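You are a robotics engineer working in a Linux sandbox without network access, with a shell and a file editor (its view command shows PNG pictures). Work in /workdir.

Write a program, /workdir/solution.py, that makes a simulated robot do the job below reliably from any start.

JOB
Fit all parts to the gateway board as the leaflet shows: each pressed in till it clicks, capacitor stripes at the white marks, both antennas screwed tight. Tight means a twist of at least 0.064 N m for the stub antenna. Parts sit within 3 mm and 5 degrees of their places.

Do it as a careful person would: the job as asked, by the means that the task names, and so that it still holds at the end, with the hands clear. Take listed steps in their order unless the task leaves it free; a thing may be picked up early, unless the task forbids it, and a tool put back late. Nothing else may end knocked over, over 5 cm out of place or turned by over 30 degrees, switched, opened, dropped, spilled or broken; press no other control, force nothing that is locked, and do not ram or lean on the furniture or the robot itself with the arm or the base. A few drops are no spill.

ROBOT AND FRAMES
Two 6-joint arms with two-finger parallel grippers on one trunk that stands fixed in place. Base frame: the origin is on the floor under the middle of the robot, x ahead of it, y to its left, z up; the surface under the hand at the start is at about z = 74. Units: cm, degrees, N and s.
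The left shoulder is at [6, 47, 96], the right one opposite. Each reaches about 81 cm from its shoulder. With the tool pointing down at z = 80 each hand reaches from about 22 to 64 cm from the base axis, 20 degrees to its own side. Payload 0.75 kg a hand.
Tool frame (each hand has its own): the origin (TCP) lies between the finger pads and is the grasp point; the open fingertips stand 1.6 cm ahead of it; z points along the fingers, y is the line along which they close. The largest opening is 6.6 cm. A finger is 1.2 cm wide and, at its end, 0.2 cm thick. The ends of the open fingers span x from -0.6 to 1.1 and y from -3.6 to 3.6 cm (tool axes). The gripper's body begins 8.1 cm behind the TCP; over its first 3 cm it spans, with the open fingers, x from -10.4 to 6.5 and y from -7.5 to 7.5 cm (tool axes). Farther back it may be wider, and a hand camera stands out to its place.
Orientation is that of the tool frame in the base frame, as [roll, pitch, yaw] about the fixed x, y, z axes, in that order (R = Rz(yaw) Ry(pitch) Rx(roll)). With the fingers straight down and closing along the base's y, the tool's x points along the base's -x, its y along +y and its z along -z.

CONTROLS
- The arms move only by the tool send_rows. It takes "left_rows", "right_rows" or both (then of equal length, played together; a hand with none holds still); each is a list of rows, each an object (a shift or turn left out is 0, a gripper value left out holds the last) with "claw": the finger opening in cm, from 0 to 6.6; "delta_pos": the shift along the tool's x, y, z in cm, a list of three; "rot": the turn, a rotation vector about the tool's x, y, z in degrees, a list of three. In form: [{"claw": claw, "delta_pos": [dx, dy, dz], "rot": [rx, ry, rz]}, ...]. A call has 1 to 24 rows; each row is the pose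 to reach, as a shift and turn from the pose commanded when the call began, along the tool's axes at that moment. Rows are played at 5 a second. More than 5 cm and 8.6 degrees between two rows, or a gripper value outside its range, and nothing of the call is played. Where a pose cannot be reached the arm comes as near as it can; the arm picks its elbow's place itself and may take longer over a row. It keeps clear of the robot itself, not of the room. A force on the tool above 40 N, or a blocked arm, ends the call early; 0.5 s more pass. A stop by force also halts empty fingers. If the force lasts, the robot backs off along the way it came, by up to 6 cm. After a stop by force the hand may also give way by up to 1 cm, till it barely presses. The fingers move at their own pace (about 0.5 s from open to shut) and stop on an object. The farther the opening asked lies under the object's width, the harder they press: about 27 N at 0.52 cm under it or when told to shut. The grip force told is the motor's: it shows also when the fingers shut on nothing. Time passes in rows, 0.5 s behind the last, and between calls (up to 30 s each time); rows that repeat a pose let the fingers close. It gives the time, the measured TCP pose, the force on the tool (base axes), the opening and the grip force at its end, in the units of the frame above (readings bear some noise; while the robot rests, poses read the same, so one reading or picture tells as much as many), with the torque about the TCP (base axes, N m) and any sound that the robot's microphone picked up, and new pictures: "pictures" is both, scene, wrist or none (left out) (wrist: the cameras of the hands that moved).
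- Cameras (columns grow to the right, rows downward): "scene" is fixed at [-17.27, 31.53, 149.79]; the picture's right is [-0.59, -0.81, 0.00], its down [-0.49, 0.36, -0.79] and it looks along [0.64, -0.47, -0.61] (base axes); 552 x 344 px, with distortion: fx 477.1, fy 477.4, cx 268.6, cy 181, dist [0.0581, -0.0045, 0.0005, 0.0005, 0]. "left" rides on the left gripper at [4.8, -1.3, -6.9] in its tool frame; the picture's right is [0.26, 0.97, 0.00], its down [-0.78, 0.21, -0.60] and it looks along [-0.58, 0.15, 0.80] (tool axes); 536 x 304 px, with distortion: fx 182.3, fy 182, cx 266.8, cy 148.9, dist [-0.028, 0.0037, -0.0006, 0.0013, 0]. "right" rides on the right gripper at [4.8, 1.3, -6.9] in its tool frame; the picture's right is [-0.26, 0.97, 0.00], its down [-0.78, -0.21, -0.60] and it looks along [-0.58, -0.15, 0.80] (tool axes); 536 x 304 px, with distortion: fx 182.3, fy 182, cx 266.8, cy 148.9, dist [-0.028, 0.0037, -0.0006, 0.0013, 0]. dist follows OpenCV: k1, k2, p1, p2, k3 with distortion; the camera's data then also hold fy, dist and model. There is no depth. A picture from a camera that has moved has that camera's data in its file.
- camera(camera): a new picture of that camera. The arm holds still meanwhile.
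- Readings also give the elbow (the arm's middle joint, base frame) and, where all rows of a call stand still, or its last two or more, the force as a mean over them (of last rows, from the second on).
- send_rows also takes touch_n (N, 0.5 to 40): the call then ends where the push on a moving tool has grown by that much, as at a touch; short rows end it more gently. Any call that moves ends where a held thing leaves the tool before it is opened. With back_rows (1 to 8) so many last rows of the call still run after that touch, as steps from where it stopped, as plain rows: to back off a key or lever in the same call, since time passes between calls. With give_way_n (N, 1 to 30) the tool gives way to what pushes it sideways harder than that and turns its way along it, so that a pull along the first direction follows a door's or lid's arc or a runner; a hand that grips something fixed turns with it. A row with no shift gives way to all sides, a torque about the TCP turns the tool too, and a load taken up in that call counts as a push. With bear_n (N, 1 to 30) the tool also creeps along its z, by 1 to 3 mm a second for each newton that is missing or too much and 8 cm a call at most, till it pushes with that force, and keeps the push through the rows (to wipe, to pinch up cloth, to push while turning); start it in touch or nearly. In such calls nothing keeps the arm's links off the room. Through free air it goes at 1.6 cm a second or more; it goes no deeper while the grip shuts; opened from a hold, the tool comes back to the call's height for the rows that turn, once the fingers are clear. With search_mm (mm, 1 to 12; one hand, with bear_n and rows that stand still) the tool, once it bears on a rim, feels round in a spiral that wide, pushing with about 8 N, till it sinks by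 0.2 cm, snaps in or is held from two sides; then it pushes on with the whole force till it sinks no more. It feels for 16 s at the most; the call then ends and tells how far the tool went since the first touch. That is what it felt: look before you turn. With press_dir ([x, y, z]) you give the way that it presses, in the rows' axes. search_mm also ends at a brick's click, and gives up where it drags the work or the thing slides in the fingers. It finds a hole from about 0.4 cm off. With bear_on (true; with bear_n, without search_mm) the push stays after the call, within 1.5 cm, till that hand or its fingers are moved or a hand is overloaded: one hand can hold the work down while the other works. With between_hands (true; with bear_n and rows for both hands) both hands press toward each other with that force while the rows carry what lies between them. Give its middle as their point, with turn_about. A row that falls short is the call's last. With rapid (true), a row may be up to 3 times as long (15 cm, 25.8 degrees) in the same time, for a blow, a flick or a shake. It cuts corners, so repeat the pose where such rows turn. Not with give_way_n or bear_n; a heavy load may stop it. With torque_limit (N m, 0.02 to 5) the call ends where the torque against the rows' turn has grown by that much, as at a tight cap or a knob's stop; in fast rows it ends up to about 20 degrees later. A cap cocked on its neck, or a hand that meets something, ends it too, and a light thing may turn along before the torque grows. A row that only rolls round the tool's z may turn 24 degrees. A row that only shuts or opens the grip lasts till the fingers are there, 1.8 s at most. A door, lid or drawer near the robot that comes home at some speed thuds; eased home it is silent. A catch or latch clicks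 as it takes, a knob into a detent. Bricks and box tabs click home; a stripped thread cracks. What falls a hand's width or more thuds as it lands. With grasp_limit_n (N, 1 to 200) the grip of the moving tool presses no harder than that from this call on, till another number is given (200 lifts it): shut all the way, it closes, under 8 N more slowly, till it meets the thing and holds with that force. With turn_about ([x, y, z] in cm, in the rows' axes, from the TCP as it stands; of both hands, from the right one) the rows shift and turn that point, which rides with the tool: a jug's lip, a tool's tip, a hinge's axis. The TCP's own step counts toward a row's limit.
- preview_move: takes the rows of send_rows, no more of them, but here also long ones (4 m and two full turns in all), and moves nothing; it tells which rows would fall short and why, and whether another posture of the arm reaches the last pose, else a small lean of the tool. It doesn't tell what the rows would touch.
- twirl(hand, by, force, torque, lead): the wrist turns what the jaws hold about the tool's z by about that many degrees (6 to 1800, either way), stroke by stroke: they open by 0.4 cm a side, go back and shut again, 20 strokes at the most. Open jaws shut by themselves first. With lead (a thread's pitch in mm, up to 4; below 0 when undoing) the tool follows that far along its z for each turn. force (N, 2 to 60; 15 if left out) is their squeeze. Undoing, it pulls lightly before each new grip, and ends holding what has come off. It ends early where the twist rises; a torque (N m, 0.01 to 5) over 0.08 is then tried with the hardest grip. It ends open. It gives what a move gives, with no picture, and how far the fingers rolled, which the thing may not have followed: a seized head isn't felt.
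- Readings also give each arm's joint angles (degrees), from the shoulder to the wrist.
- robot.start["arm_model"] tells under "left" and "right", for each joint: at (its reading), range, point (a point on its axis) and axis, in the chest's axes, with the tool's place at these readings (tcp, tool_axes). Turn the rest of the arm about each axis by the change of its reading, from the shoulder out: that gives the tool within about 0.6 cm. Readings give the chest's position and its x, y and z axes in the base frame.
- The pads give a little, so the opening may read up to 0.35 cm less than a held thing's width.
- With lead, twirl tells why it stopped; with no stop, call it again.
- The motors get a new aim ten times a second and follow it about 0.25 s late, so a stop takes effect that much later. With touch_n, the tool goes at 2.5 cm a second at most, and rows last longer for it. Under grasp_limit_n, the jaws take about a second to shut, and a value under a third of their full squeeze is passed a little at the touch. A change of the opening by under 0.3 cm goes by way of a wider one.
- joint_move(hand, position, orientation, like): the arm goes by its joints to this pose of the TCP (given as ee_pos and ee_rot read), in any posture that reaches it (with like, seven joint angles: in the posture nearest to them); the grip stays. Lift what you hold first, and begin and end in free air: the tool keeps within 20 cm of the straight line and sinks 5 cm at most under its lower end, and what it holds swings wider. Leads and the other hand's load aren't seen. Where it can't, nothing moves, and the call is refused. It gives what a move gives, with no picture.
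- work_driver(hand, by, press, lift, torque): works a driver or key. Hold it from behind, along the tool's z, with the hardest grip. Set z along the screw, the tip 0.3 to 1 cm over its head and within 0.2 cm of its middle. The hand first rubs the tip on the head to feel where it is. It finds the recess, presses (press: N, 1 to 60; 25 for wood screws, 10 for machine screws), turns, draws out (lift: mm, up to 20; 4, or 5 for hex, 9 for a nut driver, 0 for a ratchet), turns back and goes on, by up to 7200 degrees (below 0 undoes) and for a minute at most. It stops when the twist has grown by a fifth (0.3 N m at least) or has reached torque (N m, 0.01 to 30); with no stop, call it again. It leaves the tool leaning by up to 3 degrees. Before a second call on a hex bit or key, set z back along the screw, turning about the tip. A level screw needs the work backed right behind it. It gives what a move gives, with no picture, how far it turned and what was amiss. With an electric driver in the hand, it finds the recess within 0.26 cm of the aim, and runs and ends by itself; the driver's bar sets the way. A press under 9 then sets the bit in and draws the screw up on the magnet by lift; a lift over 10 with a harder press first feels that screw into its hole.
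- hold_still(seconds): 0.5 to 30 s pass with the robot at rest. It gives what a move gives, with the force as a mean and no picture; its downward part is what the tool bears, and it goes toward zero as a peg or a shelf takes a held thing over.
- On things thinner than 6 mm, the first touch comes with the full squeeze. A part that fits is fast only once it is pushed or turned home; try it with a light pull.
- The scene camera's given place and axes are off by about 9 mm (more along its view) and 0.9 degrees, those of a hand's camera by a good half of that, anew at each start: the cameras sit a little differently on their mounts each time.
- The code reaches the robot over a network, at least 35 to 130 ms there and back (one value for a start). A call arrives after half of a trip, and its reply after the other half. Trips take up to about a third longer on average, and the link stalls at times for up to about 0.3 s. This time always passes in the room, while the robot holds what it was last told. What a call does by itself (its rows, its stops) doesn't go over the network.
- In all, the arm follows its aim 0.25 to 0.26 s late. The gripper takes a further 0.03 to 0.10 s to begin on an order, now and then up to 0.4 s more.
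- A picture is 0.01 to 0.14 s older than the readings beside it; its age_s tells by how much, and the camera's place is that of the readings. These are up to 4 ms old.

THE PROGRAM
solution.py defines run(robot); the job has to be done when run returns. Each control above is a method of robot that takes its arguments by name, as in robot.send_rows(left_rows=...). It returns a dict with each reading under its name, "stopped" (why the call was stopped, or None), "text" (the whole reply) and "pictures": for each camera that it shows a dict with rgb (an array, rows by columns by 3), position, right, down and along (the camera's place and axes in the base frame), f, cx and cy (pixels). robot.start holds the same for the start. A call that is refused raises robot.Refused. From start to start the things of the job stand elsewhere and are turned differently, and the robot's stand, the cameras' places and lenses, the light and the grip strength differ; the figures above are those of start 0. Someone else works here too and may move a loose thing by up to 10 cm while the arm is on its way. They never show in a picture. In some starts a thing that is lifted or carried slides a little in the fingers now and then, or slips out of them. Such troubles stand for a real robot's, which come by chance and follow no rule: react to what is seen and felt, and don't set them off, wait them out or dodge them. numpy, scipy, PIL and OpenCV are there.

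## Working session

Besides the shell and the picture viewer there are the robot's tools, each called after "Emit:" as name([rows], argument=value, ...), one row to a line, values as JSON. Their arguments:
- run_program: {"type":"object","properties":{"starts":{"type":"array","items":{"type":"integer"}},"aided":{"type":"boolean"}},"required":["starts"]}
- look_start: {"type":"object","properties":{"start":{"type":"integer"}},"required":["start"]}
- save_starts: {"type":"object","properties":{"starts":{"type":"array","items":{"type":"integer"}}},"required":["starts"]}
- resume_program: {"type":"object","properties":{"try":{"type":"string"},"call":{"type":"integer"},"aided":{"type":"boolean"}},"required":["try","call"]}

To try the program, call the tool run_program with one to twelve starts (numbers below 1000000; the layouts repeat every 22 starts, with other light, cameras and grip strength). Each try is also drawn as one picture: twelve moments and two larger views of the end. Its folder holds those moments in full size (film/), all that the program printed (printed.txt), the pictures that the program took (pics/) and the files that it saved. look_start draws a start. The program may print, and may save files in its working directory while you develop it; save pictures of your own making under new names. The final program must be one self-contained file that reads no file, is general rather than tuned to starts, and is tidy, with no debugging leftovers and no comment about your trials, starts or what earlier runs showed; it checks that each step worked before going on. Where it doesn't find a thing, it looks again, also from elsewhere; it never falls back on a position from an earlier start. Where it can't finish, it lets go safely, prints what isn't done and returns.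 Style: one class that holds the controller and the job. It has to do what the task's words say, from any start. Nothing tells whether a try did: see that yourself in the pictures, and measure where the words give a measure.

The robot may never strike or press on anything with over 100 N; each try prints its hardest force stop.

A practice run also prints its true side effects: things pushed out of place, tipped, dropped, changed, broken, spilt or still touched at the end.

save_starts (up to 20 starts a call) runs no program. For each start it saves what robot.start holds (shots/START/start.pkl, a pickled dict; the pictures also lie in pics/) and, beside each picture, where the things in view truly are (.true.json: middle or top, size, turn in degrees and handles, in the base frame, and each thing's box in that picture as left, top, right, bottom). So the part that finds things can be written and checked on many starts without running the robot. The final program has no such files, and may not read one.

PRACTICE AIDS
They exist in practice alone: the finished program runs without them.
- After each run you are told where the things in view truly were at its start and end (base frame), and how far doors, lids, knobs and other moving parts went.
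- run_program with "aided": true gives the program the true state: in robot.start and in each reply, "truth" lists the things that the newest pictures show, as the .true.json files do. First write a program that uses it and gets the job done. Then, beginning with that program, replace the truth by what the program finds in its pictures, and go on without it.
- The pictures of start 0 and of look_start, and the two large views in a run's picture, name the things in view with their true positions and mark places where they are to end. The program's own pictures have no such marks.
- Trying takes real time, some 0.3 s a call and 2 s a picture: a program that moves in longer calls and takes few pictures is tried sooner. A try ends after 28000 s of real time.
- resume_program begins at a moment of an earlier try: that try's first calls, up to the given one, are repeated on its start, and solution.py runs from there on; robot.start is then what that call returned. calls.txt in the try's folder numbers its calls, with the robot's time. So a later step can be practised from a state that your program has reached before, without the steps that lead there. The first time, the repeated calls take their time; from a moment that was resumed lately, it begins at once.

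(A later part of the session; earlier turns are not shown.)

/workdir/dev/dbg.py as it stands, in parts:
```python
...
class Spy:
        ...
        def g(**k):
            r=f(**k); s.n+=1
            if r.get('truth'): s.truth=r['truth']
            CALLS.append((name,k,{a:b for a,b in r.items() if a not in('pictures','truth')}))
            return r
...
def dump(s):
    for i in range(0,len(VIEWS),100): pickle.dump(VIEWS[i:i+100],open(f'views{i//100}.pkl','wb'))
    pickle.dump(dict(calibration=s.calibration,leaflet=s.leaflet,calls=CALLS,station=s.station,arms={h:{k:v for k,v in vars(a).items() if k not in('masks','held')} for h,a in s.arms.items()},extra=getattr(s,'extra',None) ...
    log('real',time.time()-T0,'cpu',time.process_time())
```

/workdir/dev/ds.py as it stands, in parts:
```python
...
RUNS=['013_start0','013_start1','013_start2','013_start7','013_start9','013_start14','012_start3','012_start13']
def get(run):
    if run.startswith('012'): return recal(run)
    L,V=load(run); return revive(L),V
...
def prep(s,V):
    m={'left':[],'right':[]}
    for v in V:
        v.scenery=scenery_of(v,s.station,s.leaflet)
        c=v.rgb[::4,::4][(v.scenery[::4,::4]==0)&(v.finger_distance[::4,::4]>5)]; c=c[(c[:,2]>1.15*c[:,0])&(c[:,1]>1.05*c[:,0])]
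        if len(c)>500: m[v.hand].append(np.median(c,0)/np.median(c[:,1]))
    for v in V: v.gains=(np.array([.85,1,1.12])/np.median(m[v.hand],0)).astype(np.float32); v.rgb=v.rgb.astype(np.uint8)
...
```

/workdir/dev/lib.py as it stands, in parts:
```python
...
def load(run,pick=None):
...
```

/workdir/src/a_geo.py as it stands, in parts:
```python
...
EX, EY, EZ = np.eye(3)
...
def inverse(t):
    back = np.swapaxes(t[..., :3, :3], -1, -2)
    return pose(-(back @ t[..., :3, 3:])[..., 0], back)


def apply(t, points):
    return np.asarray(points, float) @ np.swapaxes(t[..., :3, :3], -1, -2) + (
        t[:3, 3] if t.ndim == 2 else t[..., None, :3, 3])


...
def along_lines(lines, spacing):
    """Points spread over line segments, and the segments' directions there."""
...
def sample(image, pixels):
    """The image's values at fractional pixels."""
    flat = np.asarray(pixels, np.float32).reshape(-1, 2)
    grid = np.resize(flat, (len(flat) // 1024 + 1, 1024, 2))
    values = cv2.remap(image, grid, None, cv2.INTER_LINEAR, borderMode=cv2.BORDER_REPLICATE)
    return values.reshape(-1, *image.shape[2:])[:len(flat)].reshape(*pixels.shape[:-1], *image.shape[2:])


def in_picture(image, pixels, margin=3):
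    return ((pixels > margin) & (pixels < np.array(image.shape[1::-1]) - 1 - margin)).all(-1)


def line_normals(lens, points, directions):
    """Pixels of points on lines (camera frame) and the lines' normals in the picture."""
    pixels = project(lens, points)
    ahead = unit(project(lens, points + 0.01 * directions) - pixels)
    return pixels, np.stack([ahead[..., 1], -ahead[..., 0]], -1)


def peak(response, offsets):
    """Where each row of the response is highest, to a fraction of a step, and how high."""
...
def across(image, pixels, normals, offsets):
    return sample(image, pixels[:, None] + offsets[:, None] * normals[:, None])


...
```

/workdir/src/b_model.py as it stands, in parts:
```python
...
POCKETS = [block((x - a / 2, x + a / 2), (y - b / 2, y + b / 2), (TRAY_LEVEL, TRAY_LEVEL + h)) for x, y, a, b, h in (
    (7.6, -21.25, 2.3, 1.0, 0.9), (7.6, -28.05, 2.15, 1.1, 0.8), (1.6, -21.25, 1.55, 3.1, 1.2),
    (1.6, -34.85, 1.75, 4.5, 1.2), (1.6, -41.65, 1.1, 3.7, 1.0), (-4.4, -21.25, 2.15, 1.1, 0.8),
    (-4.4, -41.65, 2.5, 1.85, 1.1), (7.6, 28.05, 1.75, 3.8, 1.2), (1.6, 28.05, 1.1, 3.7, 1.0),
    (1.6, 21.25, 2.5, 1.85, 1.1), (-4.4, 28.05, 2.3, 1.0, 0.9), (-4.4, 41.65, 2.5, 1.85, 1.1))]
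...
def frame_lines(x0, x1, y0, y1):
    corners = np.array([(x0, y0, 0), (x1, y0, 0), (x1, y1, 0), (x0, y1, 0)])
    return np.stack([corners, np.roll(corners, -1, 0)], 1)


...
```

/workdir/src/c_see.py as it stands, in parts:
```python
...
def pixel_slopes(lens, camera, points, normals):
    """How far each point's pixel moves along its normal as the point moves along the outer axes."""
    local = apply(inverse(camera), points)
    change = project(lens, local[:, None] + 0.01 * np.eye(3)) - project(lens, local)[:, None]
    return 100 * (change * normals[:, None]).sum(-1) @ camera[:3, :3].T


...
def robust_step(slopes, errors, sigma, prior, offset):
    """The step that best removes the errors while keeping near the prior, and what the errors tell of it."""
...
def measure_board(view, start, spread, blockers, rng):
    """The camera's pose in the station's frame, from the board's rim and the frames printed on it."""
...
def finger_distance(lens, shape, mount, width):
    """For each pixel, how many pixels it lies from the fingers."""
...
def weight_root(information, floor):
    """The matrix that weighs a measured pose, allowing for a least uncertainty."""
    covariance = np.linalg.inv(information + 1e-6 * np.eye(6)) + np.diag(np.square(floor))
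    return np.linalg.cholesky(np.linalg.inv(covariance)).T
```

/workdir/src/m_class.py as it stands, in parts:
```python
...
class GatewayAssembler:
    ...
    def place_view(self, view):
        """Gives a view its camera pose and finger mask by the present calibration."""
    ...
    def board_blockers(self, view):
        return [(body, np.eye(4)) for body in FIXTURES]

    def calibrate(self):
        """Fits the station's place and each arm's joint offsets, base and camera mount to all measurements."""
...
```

View /workdir/v/a.png

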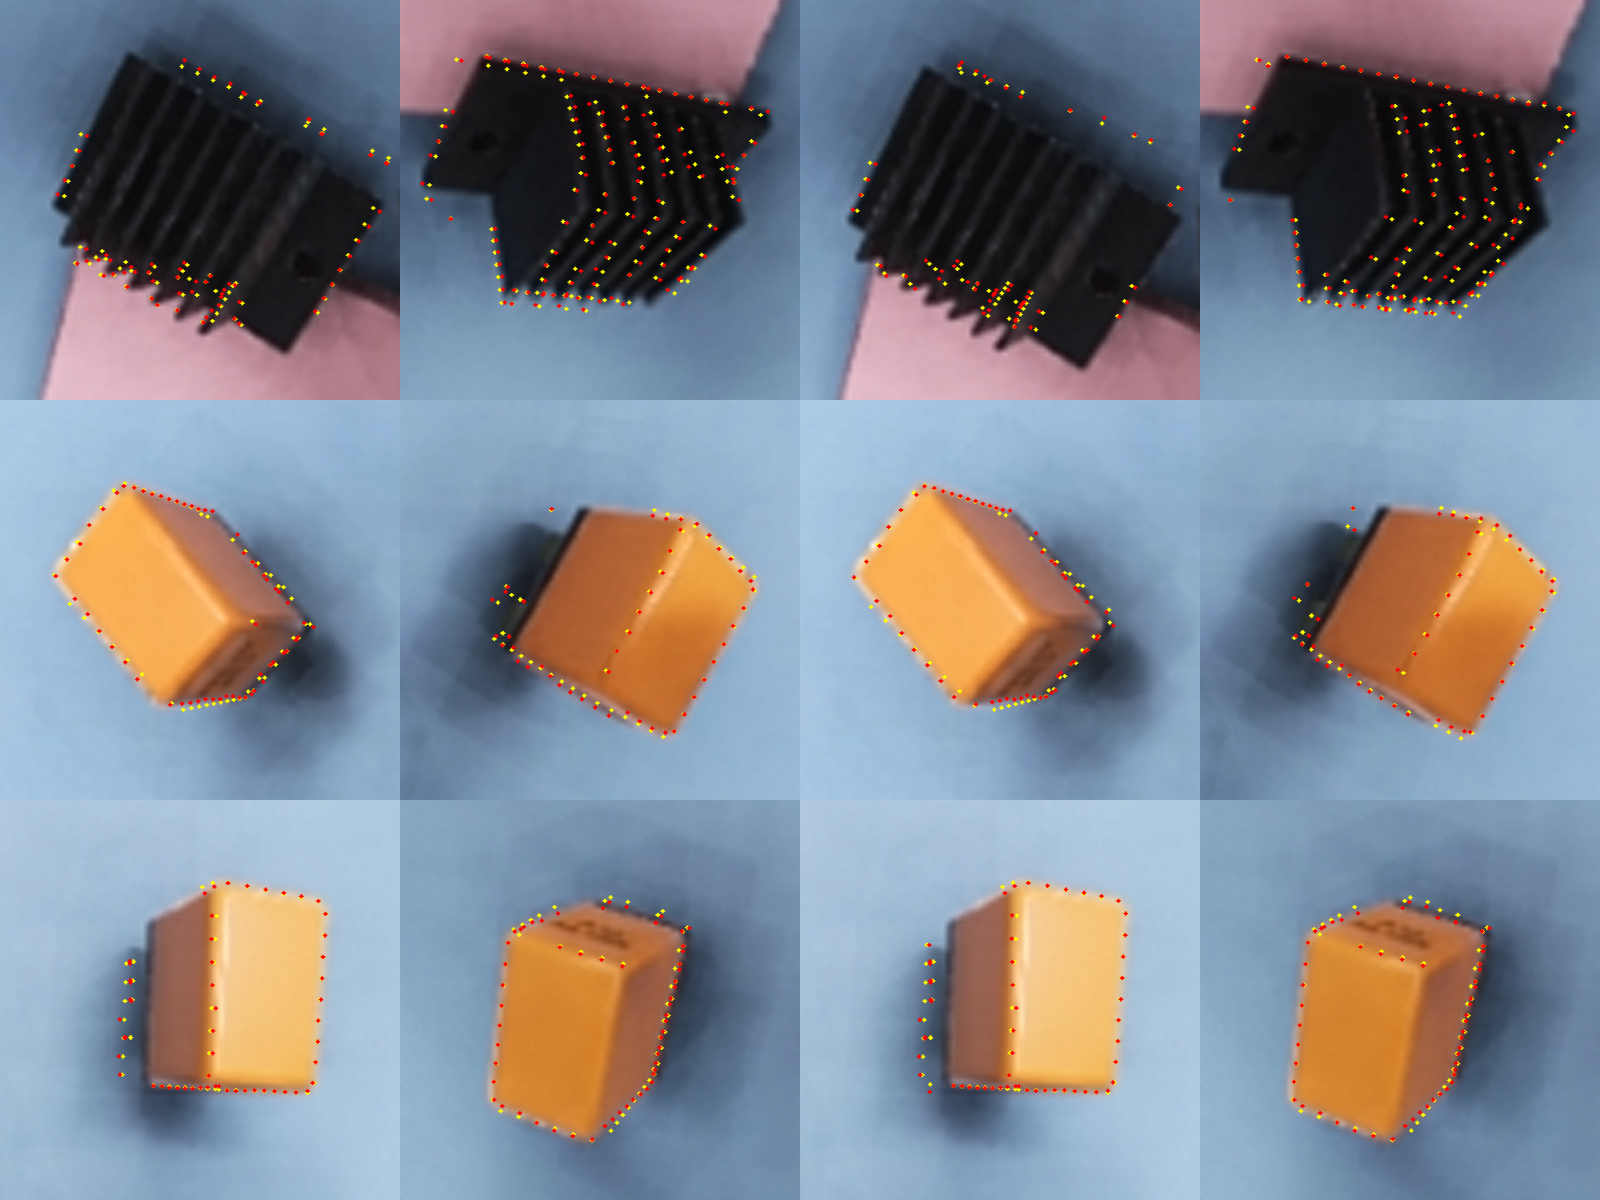

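```bash
cd /workdir
cd dev; cat > t35.py <<'E'
from ds import *
import lib
D=[]
for r in RUNS[:6]:
    s,V=get(r); prep(s,V)
    # board-only recalibration
    lib.tray_rims_saved=lib.tray_rims
    for a in s.arms.values(): a.board_fits=[]
    for v in V:
        v.rgb=v.rgb.astype(np.float32)
        if v.hand=='right':
            s.place_view(v); st=inverse(s.station)@v.camera
            if np.linalg.norm(st[:3,3])>32: continue
            try: f=measure_board(v,st,(.15,.15,.15,.4,.4,.4),s.board_blockers(v),s.rng)
            except Exception: continue
            if f.found>=80 and f.found>=.7*f.tried: s.arms['right'].board_fits.append(Record(q=v.q,camera=f.camera,weight=weight_root(f.information,(.03,)*3+(.08,)*3)))
    s.calibrate(); print(r,len(s.arms['right'].board_fits),np.sqrt(np.mean(s.misfit[39:]**2)),s.calibration[18:])
    for v in V:
        if v.hand=='right': s.place_view(v); D.append(Record(rgb=v.rgb.astype(np.uint8),lens=v.lens,camera=inverse(s.station)@v.camera,finger_distance=v.finger_distance.astype(np.uint8),gains=v.gains))
for d in D: d.rgb=cv2.imencode('.png',d.rgb)[1]; d.finger_distance=cv2.imencode('.png',d.finger_distance)[1]
pickle.dump(D[:110],open('D6a.pkl','wb')); pickle.dump(D[110:],open('D6b.pkl','wb')); print(len(D))
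E
python t35.py; ls -la D6*; cat > t36.py <<'E'
from ds import *
def D6():
    D=pickle.load(open('D6a.pkl','rb'))+pickle.load(open('D6b.pkl','rb'))
    for d in D: d.rgb=cv2.imdecode(d.rgb,-1); d.finger_distance=cv2.imdecode(d.finger_distance,-1)
    return D
def fit_rect(D,p,far=40,reach=(4,2.5,1.5),outer=True,thr=18):
    p=np.array(p,float)
    for rc in reach:
        J=[];e=[]
        for v in D:
            x0,x1,y0,y1,z=p; eye=v.camera[:3,3]
            if np.linalg.norm(eye-[(x0+x1)/2,(y0+y1)/2,z])>far: continue
            hid=~np.array([eye[1]<y0,eye[0]>x1,eye[1]>y1,eye[0]<x0]) if outer else np.array([eye[1]>y0,eye[0]<x1,eye[1]<y1,eye[0]>x0])&~np.array([eye[1]>y1,eye[0]<x0,eye[1]<y0,eye[0]>x1])|True
            for ln,col,ax,h in zip(frame_lines(x0,x1,y0,y1),(2,1,3,0),(1,0,1,0),hid):
                if not h: continue
                P,d=along_lines([ln+z*EZ],max(np.linalg.norm(ln[1]-ln[0])/20,.15)); b=inverse(v.camera); l=apply(b,P); px,nr=line_normals(v.lens,l,d@b[:3,:3].T)
                k=(l[:,2]>3)&(np.abs(l[:,:2]).max(1)<1.6*l[:,2])&in_picture(v.rgb,px,6)&(sample(v.finger_distance,px)>5)
                if k.sum()<2: continue
                P,px,nr=P[k],px[k],nr[k]; off=np.arange(-rc,rc+.01,.5); im=v.rgb.astype(np.float32)
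                er,st=peak(np.linalg.norm(across(im,px,nr,off+.75)-across(im,px,nr,off-.75),axis=-1),off); sl=pixel_slopes(v.lens,v.camera,P,nr); A=np.zeros((len(P),5)); A[:,col]=sl[:,ax]; A[:,4]=sl[:,2]
                J.append(A[st>thr]); e.append(er[st>thr])
        J=np.concatenate(J); e=np.concatenate(e); d,_,g=robust_step(J,e,rc/4,np.eye(5)*10,np.zeros(5)); p+=d
    return p.round(2),len(e),g.mean().round(2)
if __name__=='__main__':
    D=D6()
    print('tray R',*fit_rect(D,(-7.77,10.76,-45.08,-17.9,-2.15)))
    print('tray L',*fit_rect(D,(-7.77,10.76,17.9,45.08,-2.15)))
    print('board',*fit_rect(D,(-8.5,8.5,-14,14,0)))
    print('carrier',*fit_rect(D,(-9.2,9.2,-14.7,14.7,-.02)))
    for b in POCKETS[:7]:
        lo,hi=b.vertices.min(0),b.vertices.max(0); print((lo+hi)[:2]/2,(hi-lo),*fit_rect(D,(lo[0],hi[0],lo[1],hi[1],hi[2]+.1),22,(3,2,1.5),thr=10))
E
python t36.py
```

```text
013_start0 14 0.8804809470513072 [ 0.     0.133 -0.233 -2.877  2.104 -4.446 -0.     0.     0.138 -0.275 -0.006  0.001 -0.01   0.214 -0.214  0.32  -0.448  0.303]
013_start1 7 0.6781492999282948 [ 0.     0.648 -0.18  -0.832 -0.095 -1.375 -0.     0.     0.202 -0.121 -0.493  0.001 -1.207 -0.116  0.508 -0.134 -0.295 -0.127]
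013_start2 8 0.6455973354136177 [ 0.     0.472 -0.343  0.083 -0.266  0.231 -0.     0.     0.211 -0.108 -0.26   0.001 -0.362  0.205 -0.274  0.242  0.276  0.229]
013_start7 8 0.6261580440030355 [ 0.     0.106  0.063 -0.89  -0.148 -3.325 -0.     0.     0.218 -0.062 -0.078  0.001  0.439 -0.134  0.339 -0.549 -0.596  0.055]
013_start9 10 0.6869000737038412 [ 0.     0.305  0.444 -2.164  1.371 -2.104 -0.     0.     0.275 -0.111 -0.388  0.     0.136  0.178 -0.358 -0.212 -0.591 -0.399]
013_start14 8 0.4914425359089207 [-0.     0.184  0.539  0.933 -0.156 -3.694  0.    -0.     0.303 -0.092 -0.472 -0.001 -0.142 -0.142  0.172  0.196  0.061 -0.057]
304
-rw-r--r-- 1 agent agent 25173892 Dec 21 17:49 D6a.pkl
-rw-r--r-- 1 agent agent 45988570 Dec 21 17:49 D6b.pkl
tray R [ -7.63  10.61 -44.9  -18.09  -2.13] 2706 0.93
tray L [-7.6  10.63 18.1  44.9  -2.19] 1804 0.96
board [ -8.66   8.68 -14.16  14.18   0.24] 3387 0.95
carrier [ -9.14   9.18 -14.64  14.22   0.2 ] 2896 0.92
[  7.6  -21.25] [2.3 1.  0.9] [  6.34   8.75 -21.82 -20.81  -1.38] 326 0.88
[  7.6  -28.05] [2.15 1.1  0.8 ] [  6.44   8.63 -28.67 -27.54  -1.49] 456 0.95
[  1.6  -21.25] [1.55 3.1  1.2 ] [  1.     2.41 -22.81 -19.79  -1.11] 622 0.94
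[  1.6  -34.85] [1.75 4.5  1.2 ] [  0.64   2.39 -37.16 -32.62  -1.09] 706 0.89
[  1.6  -41.65] [1.1 3.7 1. ] [  0.96   2.08 -43.59 -39.85  -1.28] 308 0.91
[ -4.4  -21.25] [2.15 1.1  0.8 ] [ -5.54  -3.38 -21.86 -20.74  -1.49] 305 0.9
[ -4.4  -41.65] [2.5  1.85 1.1 ] [ -5.62  -3.12 -42.58 -40.7   -1.28] 424 0.83
```

```bash
cd /workdir; ls; ls src dev; wc -l src/*.py; cat build.sh; cat src/a_geo.py
```

```text
__pycache__
build.sh
dev
mont.py
pics
runs
shots
solution.py
src
start0
up.py
v
dev:
D6a.pkl
D6b.pkl
ba1.py
ba2.py
ba3.py
base0.py
cal.pkl
cal0.py
cal1.py
cal2.py
col.npy
cols0.pkl
cols1.pkl
crops.pkl
crops.py
dbg.py
ds.py
e1.py
e2.py
e3.py
e4.py
fing.pkl
fing.py
fits0.pkl
fits1.pkl
geo.py
learn.py
lib.py
log.txt
map1.py
map2.py
map3.py
phys0.py
rect.pkl
t1.py
t10.py
t11.py
t12.py
t13.py
t14.py
t15.py
t16.py
t17.py
t18.py
t19.py
t2.py
t20.py
t21.py
t22.py
t23.py
t24.py
t25.py
t26.py
t27.py
t28.py
t29.py
t3.py
t30.py
t31.py
t32.py
t33.py
t34.py
t35.py
t36.py
t4.py
t5.py
t5b.py
t6.py
t7.py
t8.py
t9.py
tt.py
x1.py
x2.py
x3.py
x4.py

src:
a_geo.py
b_model.py
b_parts.py
c_see.py
d_fit.py
m_class.py
  180 src/a_geo.py
  274 src/b_model.py
  161 src/b_parts.py
  203 src/c_see.py
  210 src/d_fit.py
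  358 src/m_class.py
 1386 total
#!/bin/bash
# build.sh [dev scripts...]: with scripts, a development build; without, the final program
cd /workdir
if [ $# -gt 0 ]; then cat src/[a-y]_*.py dev/dbg.py "$@" > solution.py; else cat src/[a-z]_*.py > solution.py; fi
python -m py_compile solution.py && wc -l solution.py
"""Fits all parts to the gateway board in the order of the leaflet. Units: cm, degrees, N, s."""
from types import SimpleNamespace as Record

import cv2
import numpy as np
from scipy.spatial import ConvexHull
from scipy.spatial.transform import Rotation

Trouble = RuntimeError

# ---------------------------------------------------------------- geometry

HANDS = ("left", "right")
EX, EY, EZ = np.eye(3)
DOWN = np.diag([-1.0, 1.0, -1.0])


CROSS = np.cross(np.eye(3), np.eye(3)[:, None]).reshape(3, 9)


def turn(vector):
    """Rotation matrices of rotation vectors in degrees."""
    v = np.radians(vector)
    angle = np.sqrt((v * v).sum(-1) + 1e-20)[..., None, None]
    k = (v @ CROSS).reshape(v.shape[:-1] + (3, 3)) / angle
    return np.eye(3) + np.sin(angle) * k + (1 - np.cos(angle)) * (k @ k)


def about(axis, degrees):
    return turn(np.asarray(degrees, float)[..., None] * axis)


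def turn_vector(matrix):
    return Rotation.from_matrix(matrix.reshape(-1, 3, 3)).as_rotvec(degrees=True).reshape(matrix.shape[:-1])


def angle_of(matrix):
    return np.degrees(np.arccos(np.clip((np.trace(matrix, axis1=-2, axis2=-1) - 1) / 2, -1, 1)))


def unit(v):
    return v / np.maximum(np.linalg.norm(v, axis=-1, keepdims=True), 1e-9)


def slant(directions):
    """By how many degrees directions lean from straight down."""
    return np.degrees(np.arccos(np.clip(-directions[..., 2], -1, 1)))


def pose(position=(0, 0, 0), rotation=np.eye(3)):
    """Homogeneous transforms; the leading axes of the arguments broadcast."""
    position, rotation = np.asarray(position, float), np.asarray(rotation, float)
    t = np.zeros(np.broadcast_shapes(position.shape[:-1], rotation.shape[:-2]) + (4, 4))
    t[..., :3, :3], t[..., :3, 3], t[..., 3, 3] = rotation, position, 1
    return t


def inverse(t):
    back = np.swapaxes(t[..., :3, :3], -1, -2)
    return pose(-(back @ t[..., :3, 3:])[..., 0], back)


def apply(t, points):
    return np.asarray(points, float) @ np.swapaxes(t[..., :3, :3], -1, -2) + (
        t[:3, 3] if t.ndim == 2 else t[..., None, :3, 3])


def nudged(t, step):
    """The pose shifted by step[:3] and turned about its own origin by step[3:], in the outer axes."""
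    step = np.asarray(step, float)
    return pose(t[..., :3, 3] + step[..., :3], turn(step[..., 3:]) @ t[..., :3, :3])


def shifted(t, shift):
    return pose(t[..., :3, 3] + shift, t[..., :3, :3])


def difference(a, b):
    """The step that nudges pose b onto pose a."""
    return np.concatenate([a[..., :3, 3] - b[..., :3, 3], turn_vector(a[..., :3, :3] @ b[..., :3, :3].swapaxes(-1, -2))], -1)


def along_lines(lines, spacing):
    """Points spread over line segments, and the segments' directions there."""
    points, directions = [], []
    for a, b in np.asarray(lines, float):
        n = max(1, round(np.linalg.norm(b - a) / spacing))
        points.append(a + np.outer((np.arange(n) + 0.5) / n, b - a))
        directions.append(np.tile(unit(b - a), (n, 1)))
    return np.concatenate(points), np.concatenate(directions)


def best_of(score, spread, rounds, count, rng):
    """Cross-entropy search about zero for the parameters with the highest score."""
    mean, cov = np.zeros(len(spread)), np.diag(np.square(spread))
    best, top = mean, -np.inf
    for _ in range(rounds):
        trial = mean + rng.standard_normal((count, len(spread))) @ np.linalg.cholesky(cov).T
        trial[0] = best
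        value = score(trial)
        elite = trial[np.argsort(-value)[:max(8, count // 10)]]
        best, top = elite[0], value.max()
        cov = 0.3 * cov + 0.7 * (elite - mean).T @ (elite - mean) / len(elite)
        mean = elite.mean(0)
    return best, top


def least_errors(errors, x, rounds=6):
    """Gauss-Newton fit; errors takes a stack of parameter sets, and large errors count less in later rounds."""
    for i in range(rounds):
        values = errors(x + 1e-4 * np.eye(len(x) + 1, len(x), -1))
        slopes = (values[1:] - values[0]) / 1e-4
        weighted = slopes / np.sqrt(1 + (i > 1) * (values[0] / 2) ** 2)
        x = x - np.linalg.solve(weighted @ slopes.T, weighted @ values[0])
    return x, values[0]


# ---------------------------------------------------------------- cameras

def project(lens, points):
    """Pixels of points given in the camera's frame."""
    fx, fy, cx, cy, k1, k2, p1, p2, k3 = lens
    depth = np.maximum(points[..., 2], 0.3)
    x, y = np.clip(points[..., 0] / depth, -3, 3), np.clip(points[..., 1] / depth, -3, 3)
    r2 = x * x + y * y
    gain = 1 + r2 * (k1 + r2 * (k2 + r2 * k3))
    return np.stack([fx * (x * gain + 2 * p1 * x * y + p2 * (r2 + 2 * x * x)) + cx,
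                     fy * (y * gain + p1 * (r2 + 2 * y * y) + 2 * p2 * x * y) + cy], -1)


def sight_lines(lens, pixels):
    """Directions in the camera's frame that these pixels look along."""
    matrix = np.array([[lens[0], 0, lens[2]], [0, lens[1], lens[3]], [0, 0, 1]])
    flat = cv2.undistortPoints(np.asarray(pixels, float).reshape(-1, 1, 2), matrix, np.array(lens[4:]))
    return np.c_[flat[:, 0], np.ones(len(flat))]


def lens_of(picture):
    return (picture["f"], picture.get("fy", picture["f"]), picture["cx"], picture["cy"],
            *picture.get("dist", (0.0,) * 5))


def sample(image, pixels):
    """The image's values at fractional pixels."""
    flat = np.asarray(pixels, np.float32).reshape(-1, 2)
    grid = np.resize(flat, (len(flat) // 1024 + 1, 1024, 2))
    values = cv2.remap(image, grid, None, cv2.INTER_LINEAR, borderMode=cv2.BORDER_REPLICATE)
    return values.reshape(-1, *image.shape[2:])[:len(flat)].reshape(*pixels.shape[:-1], *image.shape[2:])


def in_picture(image, pixels, margin=3):
    return ((pixels > margin) & (pixels < np.array(image.shape[1::-1]) - 1 - margin)).all(-1)


def line_normals(lens, points, directions):
    """Pixels of points on lines (camera frame) and the lines' normals in the picture."""
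    pixels = project(lens, points)
    ahead = unit(project(lens, points + 0.01 * directions) - pixels)
    return pixels, np.stack([ahead[..., 1], -ahead[..., 0]], -1)


def peak(response, offsets):
    """Where each row of the response is highest, to a fraction of a step, and how high."""
    i = np.clip(response.argmax(1), 1, len(offsets) - 2)
    a, b, c = (response[np.arange(len(i)), i + k] for k in (-1, 0, 1))
    inside = (b >= a) & (b >= c)
    fraction = np.clip(0.5 * (a - c) / np.minimum(a - 2 * b + c, -1e-6), -0.5, 0.5)
    return offsets[i] + fraction * (offsets[1] - offsets[0]), np.where(inside, b, 0)


def across(image, pixels, normals, offsets):
    return sample(image, pixels[:, None] + offsets[:, None] * normals[:, None])


def find_steps(image, pixels, normals, reach):
    """Offsets along the normals of the strongest rise of a one-channel image, and its size."""
    offsets = np.arange(-reach, reach + 0.01, 0.5)
    rise = across(image, pixels, normals, offsets + 1.0) - across(image, pixels, normals, offsets - 1.0)
    return peak(rise, offsets)
```

```bash
cd /workdir; cat src/b_model.py
```

```text
# ---------------------------------------------------------------- convex solids

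def solid(vertices, material=None):
    """A convex body: its corners, face planes and edges with the two faces that meet there."""
    vertices = np.asarray(vertices, float)
    hull = ConvexHull(vertices)
    same = np.abs(hull.equations[:, None] - hull.equations).max(2) < 1e-6
    first, face = np.unique(same.argmax(1), return_inverse=True)
    edges = [(*np.delete(corners, k), face[i], face[j])
             for i, corners in enumerate(hull.simplices)
             for k, j in enumerate(hull.neighbors[i]) if face[i] < face[j]]
    edges = np.array(edges)
    return Record(vertices=vertices[hull.vertices], planes=hull.equations[first], lines=vertices[edges[:, :2]],
                  sides=edges[:, 2:], triangles=vertices[hull.simplices], material=material)


def block(x, y, z, material=None):
    """A box; a single number stands for a length centred on zero."""
    x, y, z = ((-s / 2, s / 2) if np.isscalar(s) else s for s in (x, y, z))
    return solid([(a, b, c) for a in x for b in y for c in z], material)


def rod(diameter, z, material=None, at=(0, 0), sides=20):
    """An upright cylinder, or a cone if two diameters are given."""
    a = np.arange(sides) * 2 * np.pi / sides
    return solid([(at[0] + d / 2 * np.cos(t), at[1] + d / 2 * np.sin(t), h)
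                  for d, h in zip(np.broadcast_to(diameter, 2), z) for t in a], material)


def entry(body, origin, rays):
    """After how many ray lengths each ray enters the body; infinite where it misses."""
    slope = rays @ body.planes[:, :3].T
    height = body.planes[:, :3] @ origin + body.planes[:, 3]
    reach = -height / np.where(np.abs(slope) < 1e-9, 1e-9, slope)
    inward = slope < -1e-9
    enter = np.where(inward, reach, 0).max(-1)
    return np.where(enter < np.where(inward, np.inf, reach).min(-1), enter, np.inf)


def nearest_entry(bodies, origin, rays):
    """As entry, for the first of several bodies, each given with its pose."""
    nearest = np.full(rays.shape[:-1], np.inf)
    for body, place in bodies:
        back = inverse(place)
        nearest = np.minimum(nearest, entry(body, apply(back, origin), rays @ back[:3, :3].T))
    return nearest


def outline(body, eye):
    """Which of the body's edges form its outline as seen from this point."""
    facing = body.planes[:, :3] @ eye + body.planes[:, 3] > 0
    return facing[body.sides[:, 0]] != facing[body.sides[:, 1]]


# ---------------------------------------------------------------- the robot

UPPER_ARM, FOREARM, HAND_LENGTH = 30.587, 30.0, 19.975
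SHOULDER = {"left": np.array([6.0, 47.0, 96.0]), "right": np.array([6.0, -47.0, 96.0])}
TOOL_AXES = np.array([[0, 0, 1.0], [0, 1, 0], [-1, 0, 0]])
JOINT_LOW = np.array([-170, -165, 14, -168, -98, -168])
JOINT_HIGH = np.array([170, -8, 155, 168, 120, 168])
JOINT_ZERO = np.array([0, 78.78, 11.2, 0, 0, 0])
JOINT_SIGN = {"left": np.array([-1, 1, 1, -1, 1, -1]), "right": np.ones(6)}
MIRROR = np.diag([1.0, -1.0, 1.0])
CAMERA_AXES = turn([-25.68, -33.365, 100.8])
MOUNT = {"right": pose([4.8, 1.27, -6.95], CAMERA_AXES),
         "left": pose([4.8, -1.27, -6.95], MIRROR @ CAMERA_AXES @ np.diag([-1.0, 1, 1]))}
OPEN = 6.6
PARKED = np.array([0.0, -100.0, 115.0, 0.0, 75.0, 0.0])
TABLE_HEIGHT = 74.0
# How uncertain an arm is at the start: joint offsets, shift and turn of its base and of its camera.
CALIBRATION_SPREAD = (0.1, 0.4, 0.4, 3.0, 2.0, 3.0, 0.5, 0.5, 0.3, 0.35, 0.35, 0.8) + (0.55,) * 3 + (0.45,) * 3
# How far each joint trails its command: constant, by the weight it bears, by its direction of travel.
LAG_PRIOR = np.array([[0, 0, -0.25], [0, 1.4, -0.8], [0, 0.5, -0.5], [0, 0, -0.15], [0, 0, -0.15], [0, 0, -0.3]])

# The finger on the tool's +y side, with y counted from its gripping face.
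FINGER_EDGES = np.array([[[0.85, 0.236, 1.48], [1.499, 1.634, -1.76]],
                         [[-2.411, 0.632, -4.75], [-0.253, 0.033, 1.17]],
                         [[0.055, 0.0, 1.52], [0.686, 0.01, 1.55]]])
FINGER_SHAPE = (
    [(-0.1, 0, 1.55), (0.8, 0, 1.58), (0.84, 0.2, 1.58), (-0.1, 0.2, 1.55)]
    + [(x, y, -3.5) for x in (-1.96, 1.85) for y in (0.5, 2.39)],
    [(x, y, z) for x, z in ((1.85, -3.5), (2.7, -4.7), (2.95, -5.5), (2.7, -6.3), (1.8, -8.1), (-2.2, -8.1),
                            (-2.96, -6.3), (-1.96, -3.5)) for y in (0.15 - z / 10, 2.6)])
FINGERS = [(solid(np.array(shape) * [1, side, 1]), side) for side in (1, -1) for shape in FINGER_SHAPE]
BRACKET = solid([(x, y, z) for x, z in ((-2, -11.5), (-6.3, -11.5), (-10.4, -9.6), (-11.3, -12), (-2, -14))
                 for y in (-2.3, 2.3)])
RAIL = block(4.4, 15.0, (-11.5, -8.1))
PLINTH = block((-20, 18.5), 160, (0, 85))
# Where in the tool's frame the hand camera has a free sight, between the open fingers.
SIGHT = {"right": unit(np.array([-0.42, -0.11, 1])), "left": unit(np.array([-0.42, 0.11, 1]))}
# Tool orientations to choose from: a lean in any direction, and any spin about the tool's own axis.
ATTITUDES = np.array([about(EZ, heading) @ about(EY, lean) @ about(EZ, spin - heading) @ DOWN
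                      for lean in (0, 12, 24, 36, 48) for heading in range(0, 360 if lean else 1, 30)
                      for spin in range(0, 360, 30)])


def skin(body, spacing):
    """Points spread over a body's surface, its corners among them."""
    points = [body.vertices, along_lines(body.lines, spacing / 2)[0]]
    for a, b, c in body.triangles:
        n = int(2 * max(np.linalg.norm(b - a), np.linalg.norm(c - a)) / spacing) + 1
        s, t = np.mgrid[0:n + 1, 0:n + 1].reshape(2, -1) / n
        points.append((a + np.outer(s, b - a) + np.outer(t, c - a))[s + t <= 1])
    points = np.concatenate(points)
    first = np.unique(np.floor(points / spacing), axis=0, return_index=True)[1]
    return points[np.union1d(first, np.arange(len(body.vertices)))]


def finger_skin():
    fine = skin(FINGERS[0][0], 0.35)
    coarse = np.r_[skin(FINGERS[0][0], 0.8), skin(FINGERS[1][0], 1.3)]
    return np.r_[fine[fine[:, 2] > 0], coarse[coarse[:, 2] <= 0]]


FINGER_SKIN = finger_skin()
BODY_SKIN = np.r_[skin(BRACKET, 1.8), skin(RAIL, 1.8)]
CAMERA_SKIN = skin(block(1.8, 1.8, (-1.9, 0)), 1.0)


def hand_skin(mount, width):
    """Points on the hand in the tool's frame, and the room that each should keep beyond the fingertips' own."""
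    finger = FINGER_SKIN + width / 2 * EY
    points = np.r_[finger, finger @ MIRROR, BODY_SKIN, apply(mount, CAMERA_SKIN)]
    return points, np.clip(0.07 * (0.5 - points[:, 2]), 0, 0.6)


def placed(body, place):
    """A body at a pose, as an obstacle: its face planes and its bounding box."""
    normals, corners = body.planes[:, :3] @ place[:3, :3].T, apply(place, body.vertices)
    return Record(normals=normals.astype(np.float32), low=corners.min(0), high=corners.max(0),
                  heights=(body.planes[:, 3] - normals @ place[:3, 3]).astype(np.float32), body=body, place=place)


def clearance(tools, points, margins, obstacles, limit=2.0):
    """For each tool pose, the least distance (up to the limit) of the points from the table and the obstacles."""
    tools = tools.astype(np.float32)
    spots = tools[:, :3, :3] @ points.T.astype(np.float32) + tools[:, :3, 3:]
    room = np.minimum((spots[:, 2] - TABLE_HEIGHT - margins).min(1), limit)
    reach = limit + margins.max()
    low, high = spots.min(2) - reach, spots.max(2) + reach
    for obstacle in obstacles:
        close = np.nonzero((low < obstacle.high).all(1) & (high > obstacle.low).all(1))[0]
        if len(close):
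            mine = spots[close]
            near = ((mine > (obstacle.low - reach).astype(np.float32)[:, None])
                    & (mine < (obstacle.high + reach).astype(np.float32)[:, None])).all(1)
            owner, index = np.nonzero(near)
            distance = (obstacle.normals @ mine[owner, :, index].T + obstacle.heights[:, None]).max(0)
            np.minimum.at(room, close[owner], distance - margins[index])
    return room


def forward(hand, q):
    """The tool's pose at these joint angles."""
    upper = about(EZ, q[..., 0]) @ about(EY, q[..., 1])
    fore = upper @ about(EY, q[..., 2])
    wrist = fore @ about(EX, q[..., 3]) @ about(EY, q[..., 4]) @ about(EX, q[..., 5])
    tip = SHOULDER[hand] + UPPER_ARM * upper[..., 0] + FOREARM * fore[..., 0] + HAND_LENGTH * wrist[..., 0]
    return pose(tip, wrist @ TOOL_AXES)


def base_pose(hand, step):
    """The transform that shifts a whole arm and turns it about its shoulder."""
    return nudged(pose(SHOULDER[hand]), step) @ pose(-SHOULDER[hand])


def wrapped(degrees):
    return (degrees + 180) % 360 - 180


def postures(hand, tool):
    """The two sets of joint angles (wrist bent down, wrist bent up) for a tool pose; NaN beyond reach."""
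    wrist = tool[..., :3, 3] - HAND_LENGTH * tool[..., :3, 2] - SHOULDER[hand]
    cosine = ((wrist ** 2).sum(-1) - UPPER_ARM ** 2 - FOREARM ** 2) / (2 * UPPER_ARM * FOREARM)
    elbow = np.arccos(np.where(np.abs(cosine) <= 1, cosine, np.nan))
    lift = (-np.arctan2(wrist[..., 2], np.hypot(wrist[..., 0], wrist[..., 1]))
            - np.arctan2(FOREARM * np.sin(elbow), UPPER_ARM + FOREARM * cosine))
    swing = np.arctan2(wrist[..., 1], wrist[..., 0])
    fore = about(EZ, np.degrees(swing)) @ about(EY, np.degrees(lift + elbow))
    m = np.swapaxes(fore, -1, -2) @ tool[..., :3, :3] @ TOOL_AXES.T
    q = np.degrees(np.stack([swing, lift, elbow, np.arctan2(m[..., 1, 0], -m[..., 2, 0]),
                             np.arccos(np.clip(m[..., 0, 0], -1, 1)), np.arctan2(m[..., 0, 1], m[..., 0, 2])], -1))
    return np.stack([q, wrapped(q * [1, 1, 1, 1, -1, 1] + [0, 0, 0, 180, 0, 180])], -2)


def joints_near(hand, tool, like):
    """The joint angles for a tool pose that continue the given ones."""
    both = like + wrapped(postures(hand, tool) - like)
    return both[np.argmin(np.abs(both - like).sum(1))]


def joint_room(q):
    """How many degrees the joints keep from their ends and from a straight wrist; negative if unusable."""
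    room = np.minimum(np.minimum(q - JOINT_LOW, JOINT_HIGH - q).min(-1), np.abs(q[..., 4]) - 10)
    return np.nan_to_num(room, nan=-90)


def lag_terms(q, direction):
    """Per joint: 1, a measure of the weight's lever on it, and its direction of travel."""
    lift, slope = np.radians([q[1], q[1] + q[2]])
    hand = forward("right", q * [0, 1, 1, 1, 1, 1])[:3, 2]
    fore = np.cos(slope) + 0.3 * hand[0]
    roll = np.radians(q[3])
    lever = [0, 0.65 * np.cos(lift) + 0.55 * fore, fore, -hand[1] * np.cos(slope),
             hand[0] * np.cos(roll) + hand[1] * np.sin(roll) * np.sin(slope), 0]
    return np.stack([np.ones(6), lever, direction], 1)


def fingers_at(tool, width):
    return [(body, tool @ pose(side * width / 2 * EY)) for body, side in FINGERS]


# ---------------------------------------------------------------- the station
# Its frame: origin in the middle of the board's surface, x away from the robot, y to the left.

TABLE_LEVEL, TRAY_LEVEL = -2.8, -2.3
BOARD = block(17.0, 28.0, (-0.16, 0))
CARRIER = [block(18.4, 29.4, (TABLE_LEVEL, -0.02)), block(19.0, 32.0, (TABLE_LEVEL, -2.2))]
TRAYS = [block((-7.77, 10.76), y, (TABLE_LEVEL, TRAY_LEVEL)) for y in ((17.9, 45.08), (-45.08, -17.9))]
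# The trays' pockets: middle, extent in x and y, height.
POCKETS = [block((x - a / 2, x + a / 2), (y - b / 2, y + b / 2), (TRAY_LEVEL, TRAY_LEVEL + h)) for x, y, a, b, h in (
    (7.6, -21.25, 2.3, 1.0, 0.9), (7.6, -28.05, 2.15, 1.1, 0.8), (1.6, -21.25, 1.55, 3.1, 1.2),
    (1.6, -34.85, 1.75, 4.5, 1.2), (1.6, -41.65, 1.1, 3.7, 1.0), (-4.4, -21.25, 2.15, 1.1, 0.8),
    (-4.4, -41.65, 2.5, 1.85, 1.1), (7.6, 28.05, 1.75, 3.8, 1.2), (1.6, 28.05, 1.1, 3.7, 1.0),
    (1.6, 21.25, 2.5, 1.85, 1.1), (-4.4, 28.05, 2.3, 1.0, 0.9), (-4.4, 41.65, 2.5, 1.85, 1.1))]
WALLS = [block((46, 60), 200, (TABLE_LEVEL, 90)), block(200, (-80, -64), (TABLE_LEVEL, 90))]
# The leaflet's easel, in a frame at the middle of its foot.
LEAFLET = solid([(x, y, z) for x, z in ((0, 0), (15.4, 25.2), (22, 0)) for y in (-21.05, 21.05)])
# Printed frames round the sockets: x from, x to, y from, y to.
PRINTED_FRAMES = (
    (5.256, 6.631, 11.203, 12.593), (4.226, 7.243, 4.048, 7.869), (4.317, 7.133, -0.625, 2.212),
    (4.411, 7.040, -7.672, -2.636), (5.229, 6.607, -12.594, -11.190), (-1.719, 1.739, 10.570, 13.063),
    (-1.720, 1.738, 7.194, 9.685), (-1.374, 1.377, 1.494, 6.052), (-1.376, 1.374, -3.870, 0.686),
    (-1.086, 1.075, -8.625, -4.854), (-1.085, 1.072, -13.191, -9.401), (-6.796, -4.625, 10.096, 12.946),
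    (-6.801, -4.624, 5.646, 9.262), (-6.795, -4.625, 0.511, 4.864), (-6.696, -4.338, -2.183, -0.990),
    (-6.698, -4.349, -4.736, -3.568), (-6.851, -4.198, -7.935, -5.941), (-6.850, -4.201, -10.496, -8.518),
    (-6.853, -4.197, -13.079, -11.090))
# Sockets: middle, extent in x and y, height.
SOCKETS = {
    "SH1": ((5.75, 5.97), (2.45, 3.2), 0.6), "SH2": ((5.75, 0.79), (2.27, 2.27), 0.6),
    "SH3": ((5.75, -5.16), (2.06, 4.41), 0.6), "U1": ((0, 3.8), (0.6, 4.0), 1.0), "U2": ((0, -1.6), (0.6, 4.0), 1.0),
    "F1": ((-5.57, -1.6), (2.15, 0.8), 0.85), "F2": ((-5.57, -4.2), (2.15, 0.8), 0.85),
    "J1": ((-5.79, 11.6), (1.32, 2.57), 1.0), "J2": ((-5.79, 7.5), (1.32, 3.34), 1.0),
    "J3": ((-5.79, 2.7), (1.32, 4.1), 1.0), "K1": ((-5.57, -7.0), (2.35, 1.55), 1.0),
    "K2": ((-5.57, -9.6), (2.35, 1.55), 1.0), "K3": ((-5.57, -12.2), (2.35, 1.55), 1.0),
    "C1": ((0, 11.9), (1.4, 0.4), 0.05), "C2": ((0, 8.5), (1.4, 0.4), 0.05),
    "M1": ((0, -6.8), (0.85, 3.5), 0.9), "M2": ((0, -11.37), (0.85, 3.5), 0.9),
    "ANT1": ((5.93, 11.9), (1.0, 1.0), 1.2), "ANT2": ((5.93, -11.9), (1.0, 1.0), 1.2)}
FIXTURES = [block((x - a / 2, x + a / 2), (y - b / 2, y + b / 2), (0, h)) for (x, y), (a, b), h in SOCKETS.values()]


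def frame_lines(x0, x1, y0, y1):
    corners = np.array([(x0, y0, 0), (x1, y0, 0), (x1, y1, 0), (x0, y1, 0)])
    return np.stack([corners, np.roll(corners, -1, 0)], 1)


PRINT_POINTS = along_lines(np.concatenate([frame_lines(*f) for f in PRINTED_FRAMES]), 0.4)
RIM_POINTS = along_lines(frame_lines(-8.5, 8.5, -14, 14), 0.6)



def grid(xs, ys, z):
    return np.array([(x, y, z) for x in xs for y in ys], float)


def tray_rims(eye):
    """Points on the trays' top edges that stand out against the mat from this point, and their directions."""
    lines = []
    for tray in TRAYS:
        (x0, y0, _), (x1, y1, _) = tray.vertices.min(0), tray.vertices.max(0)
        side_seen = np.array([eye[1] < y0, eye[0] > x1, eye[1] > y1, eye[0] < x0])
        lines.append(frame_lines(x0, x1, y0, y1)[~side_seen] + TRAY_LEVEL * EZ)
    return along_lines(np.concatenate(lines), 1.0)
```

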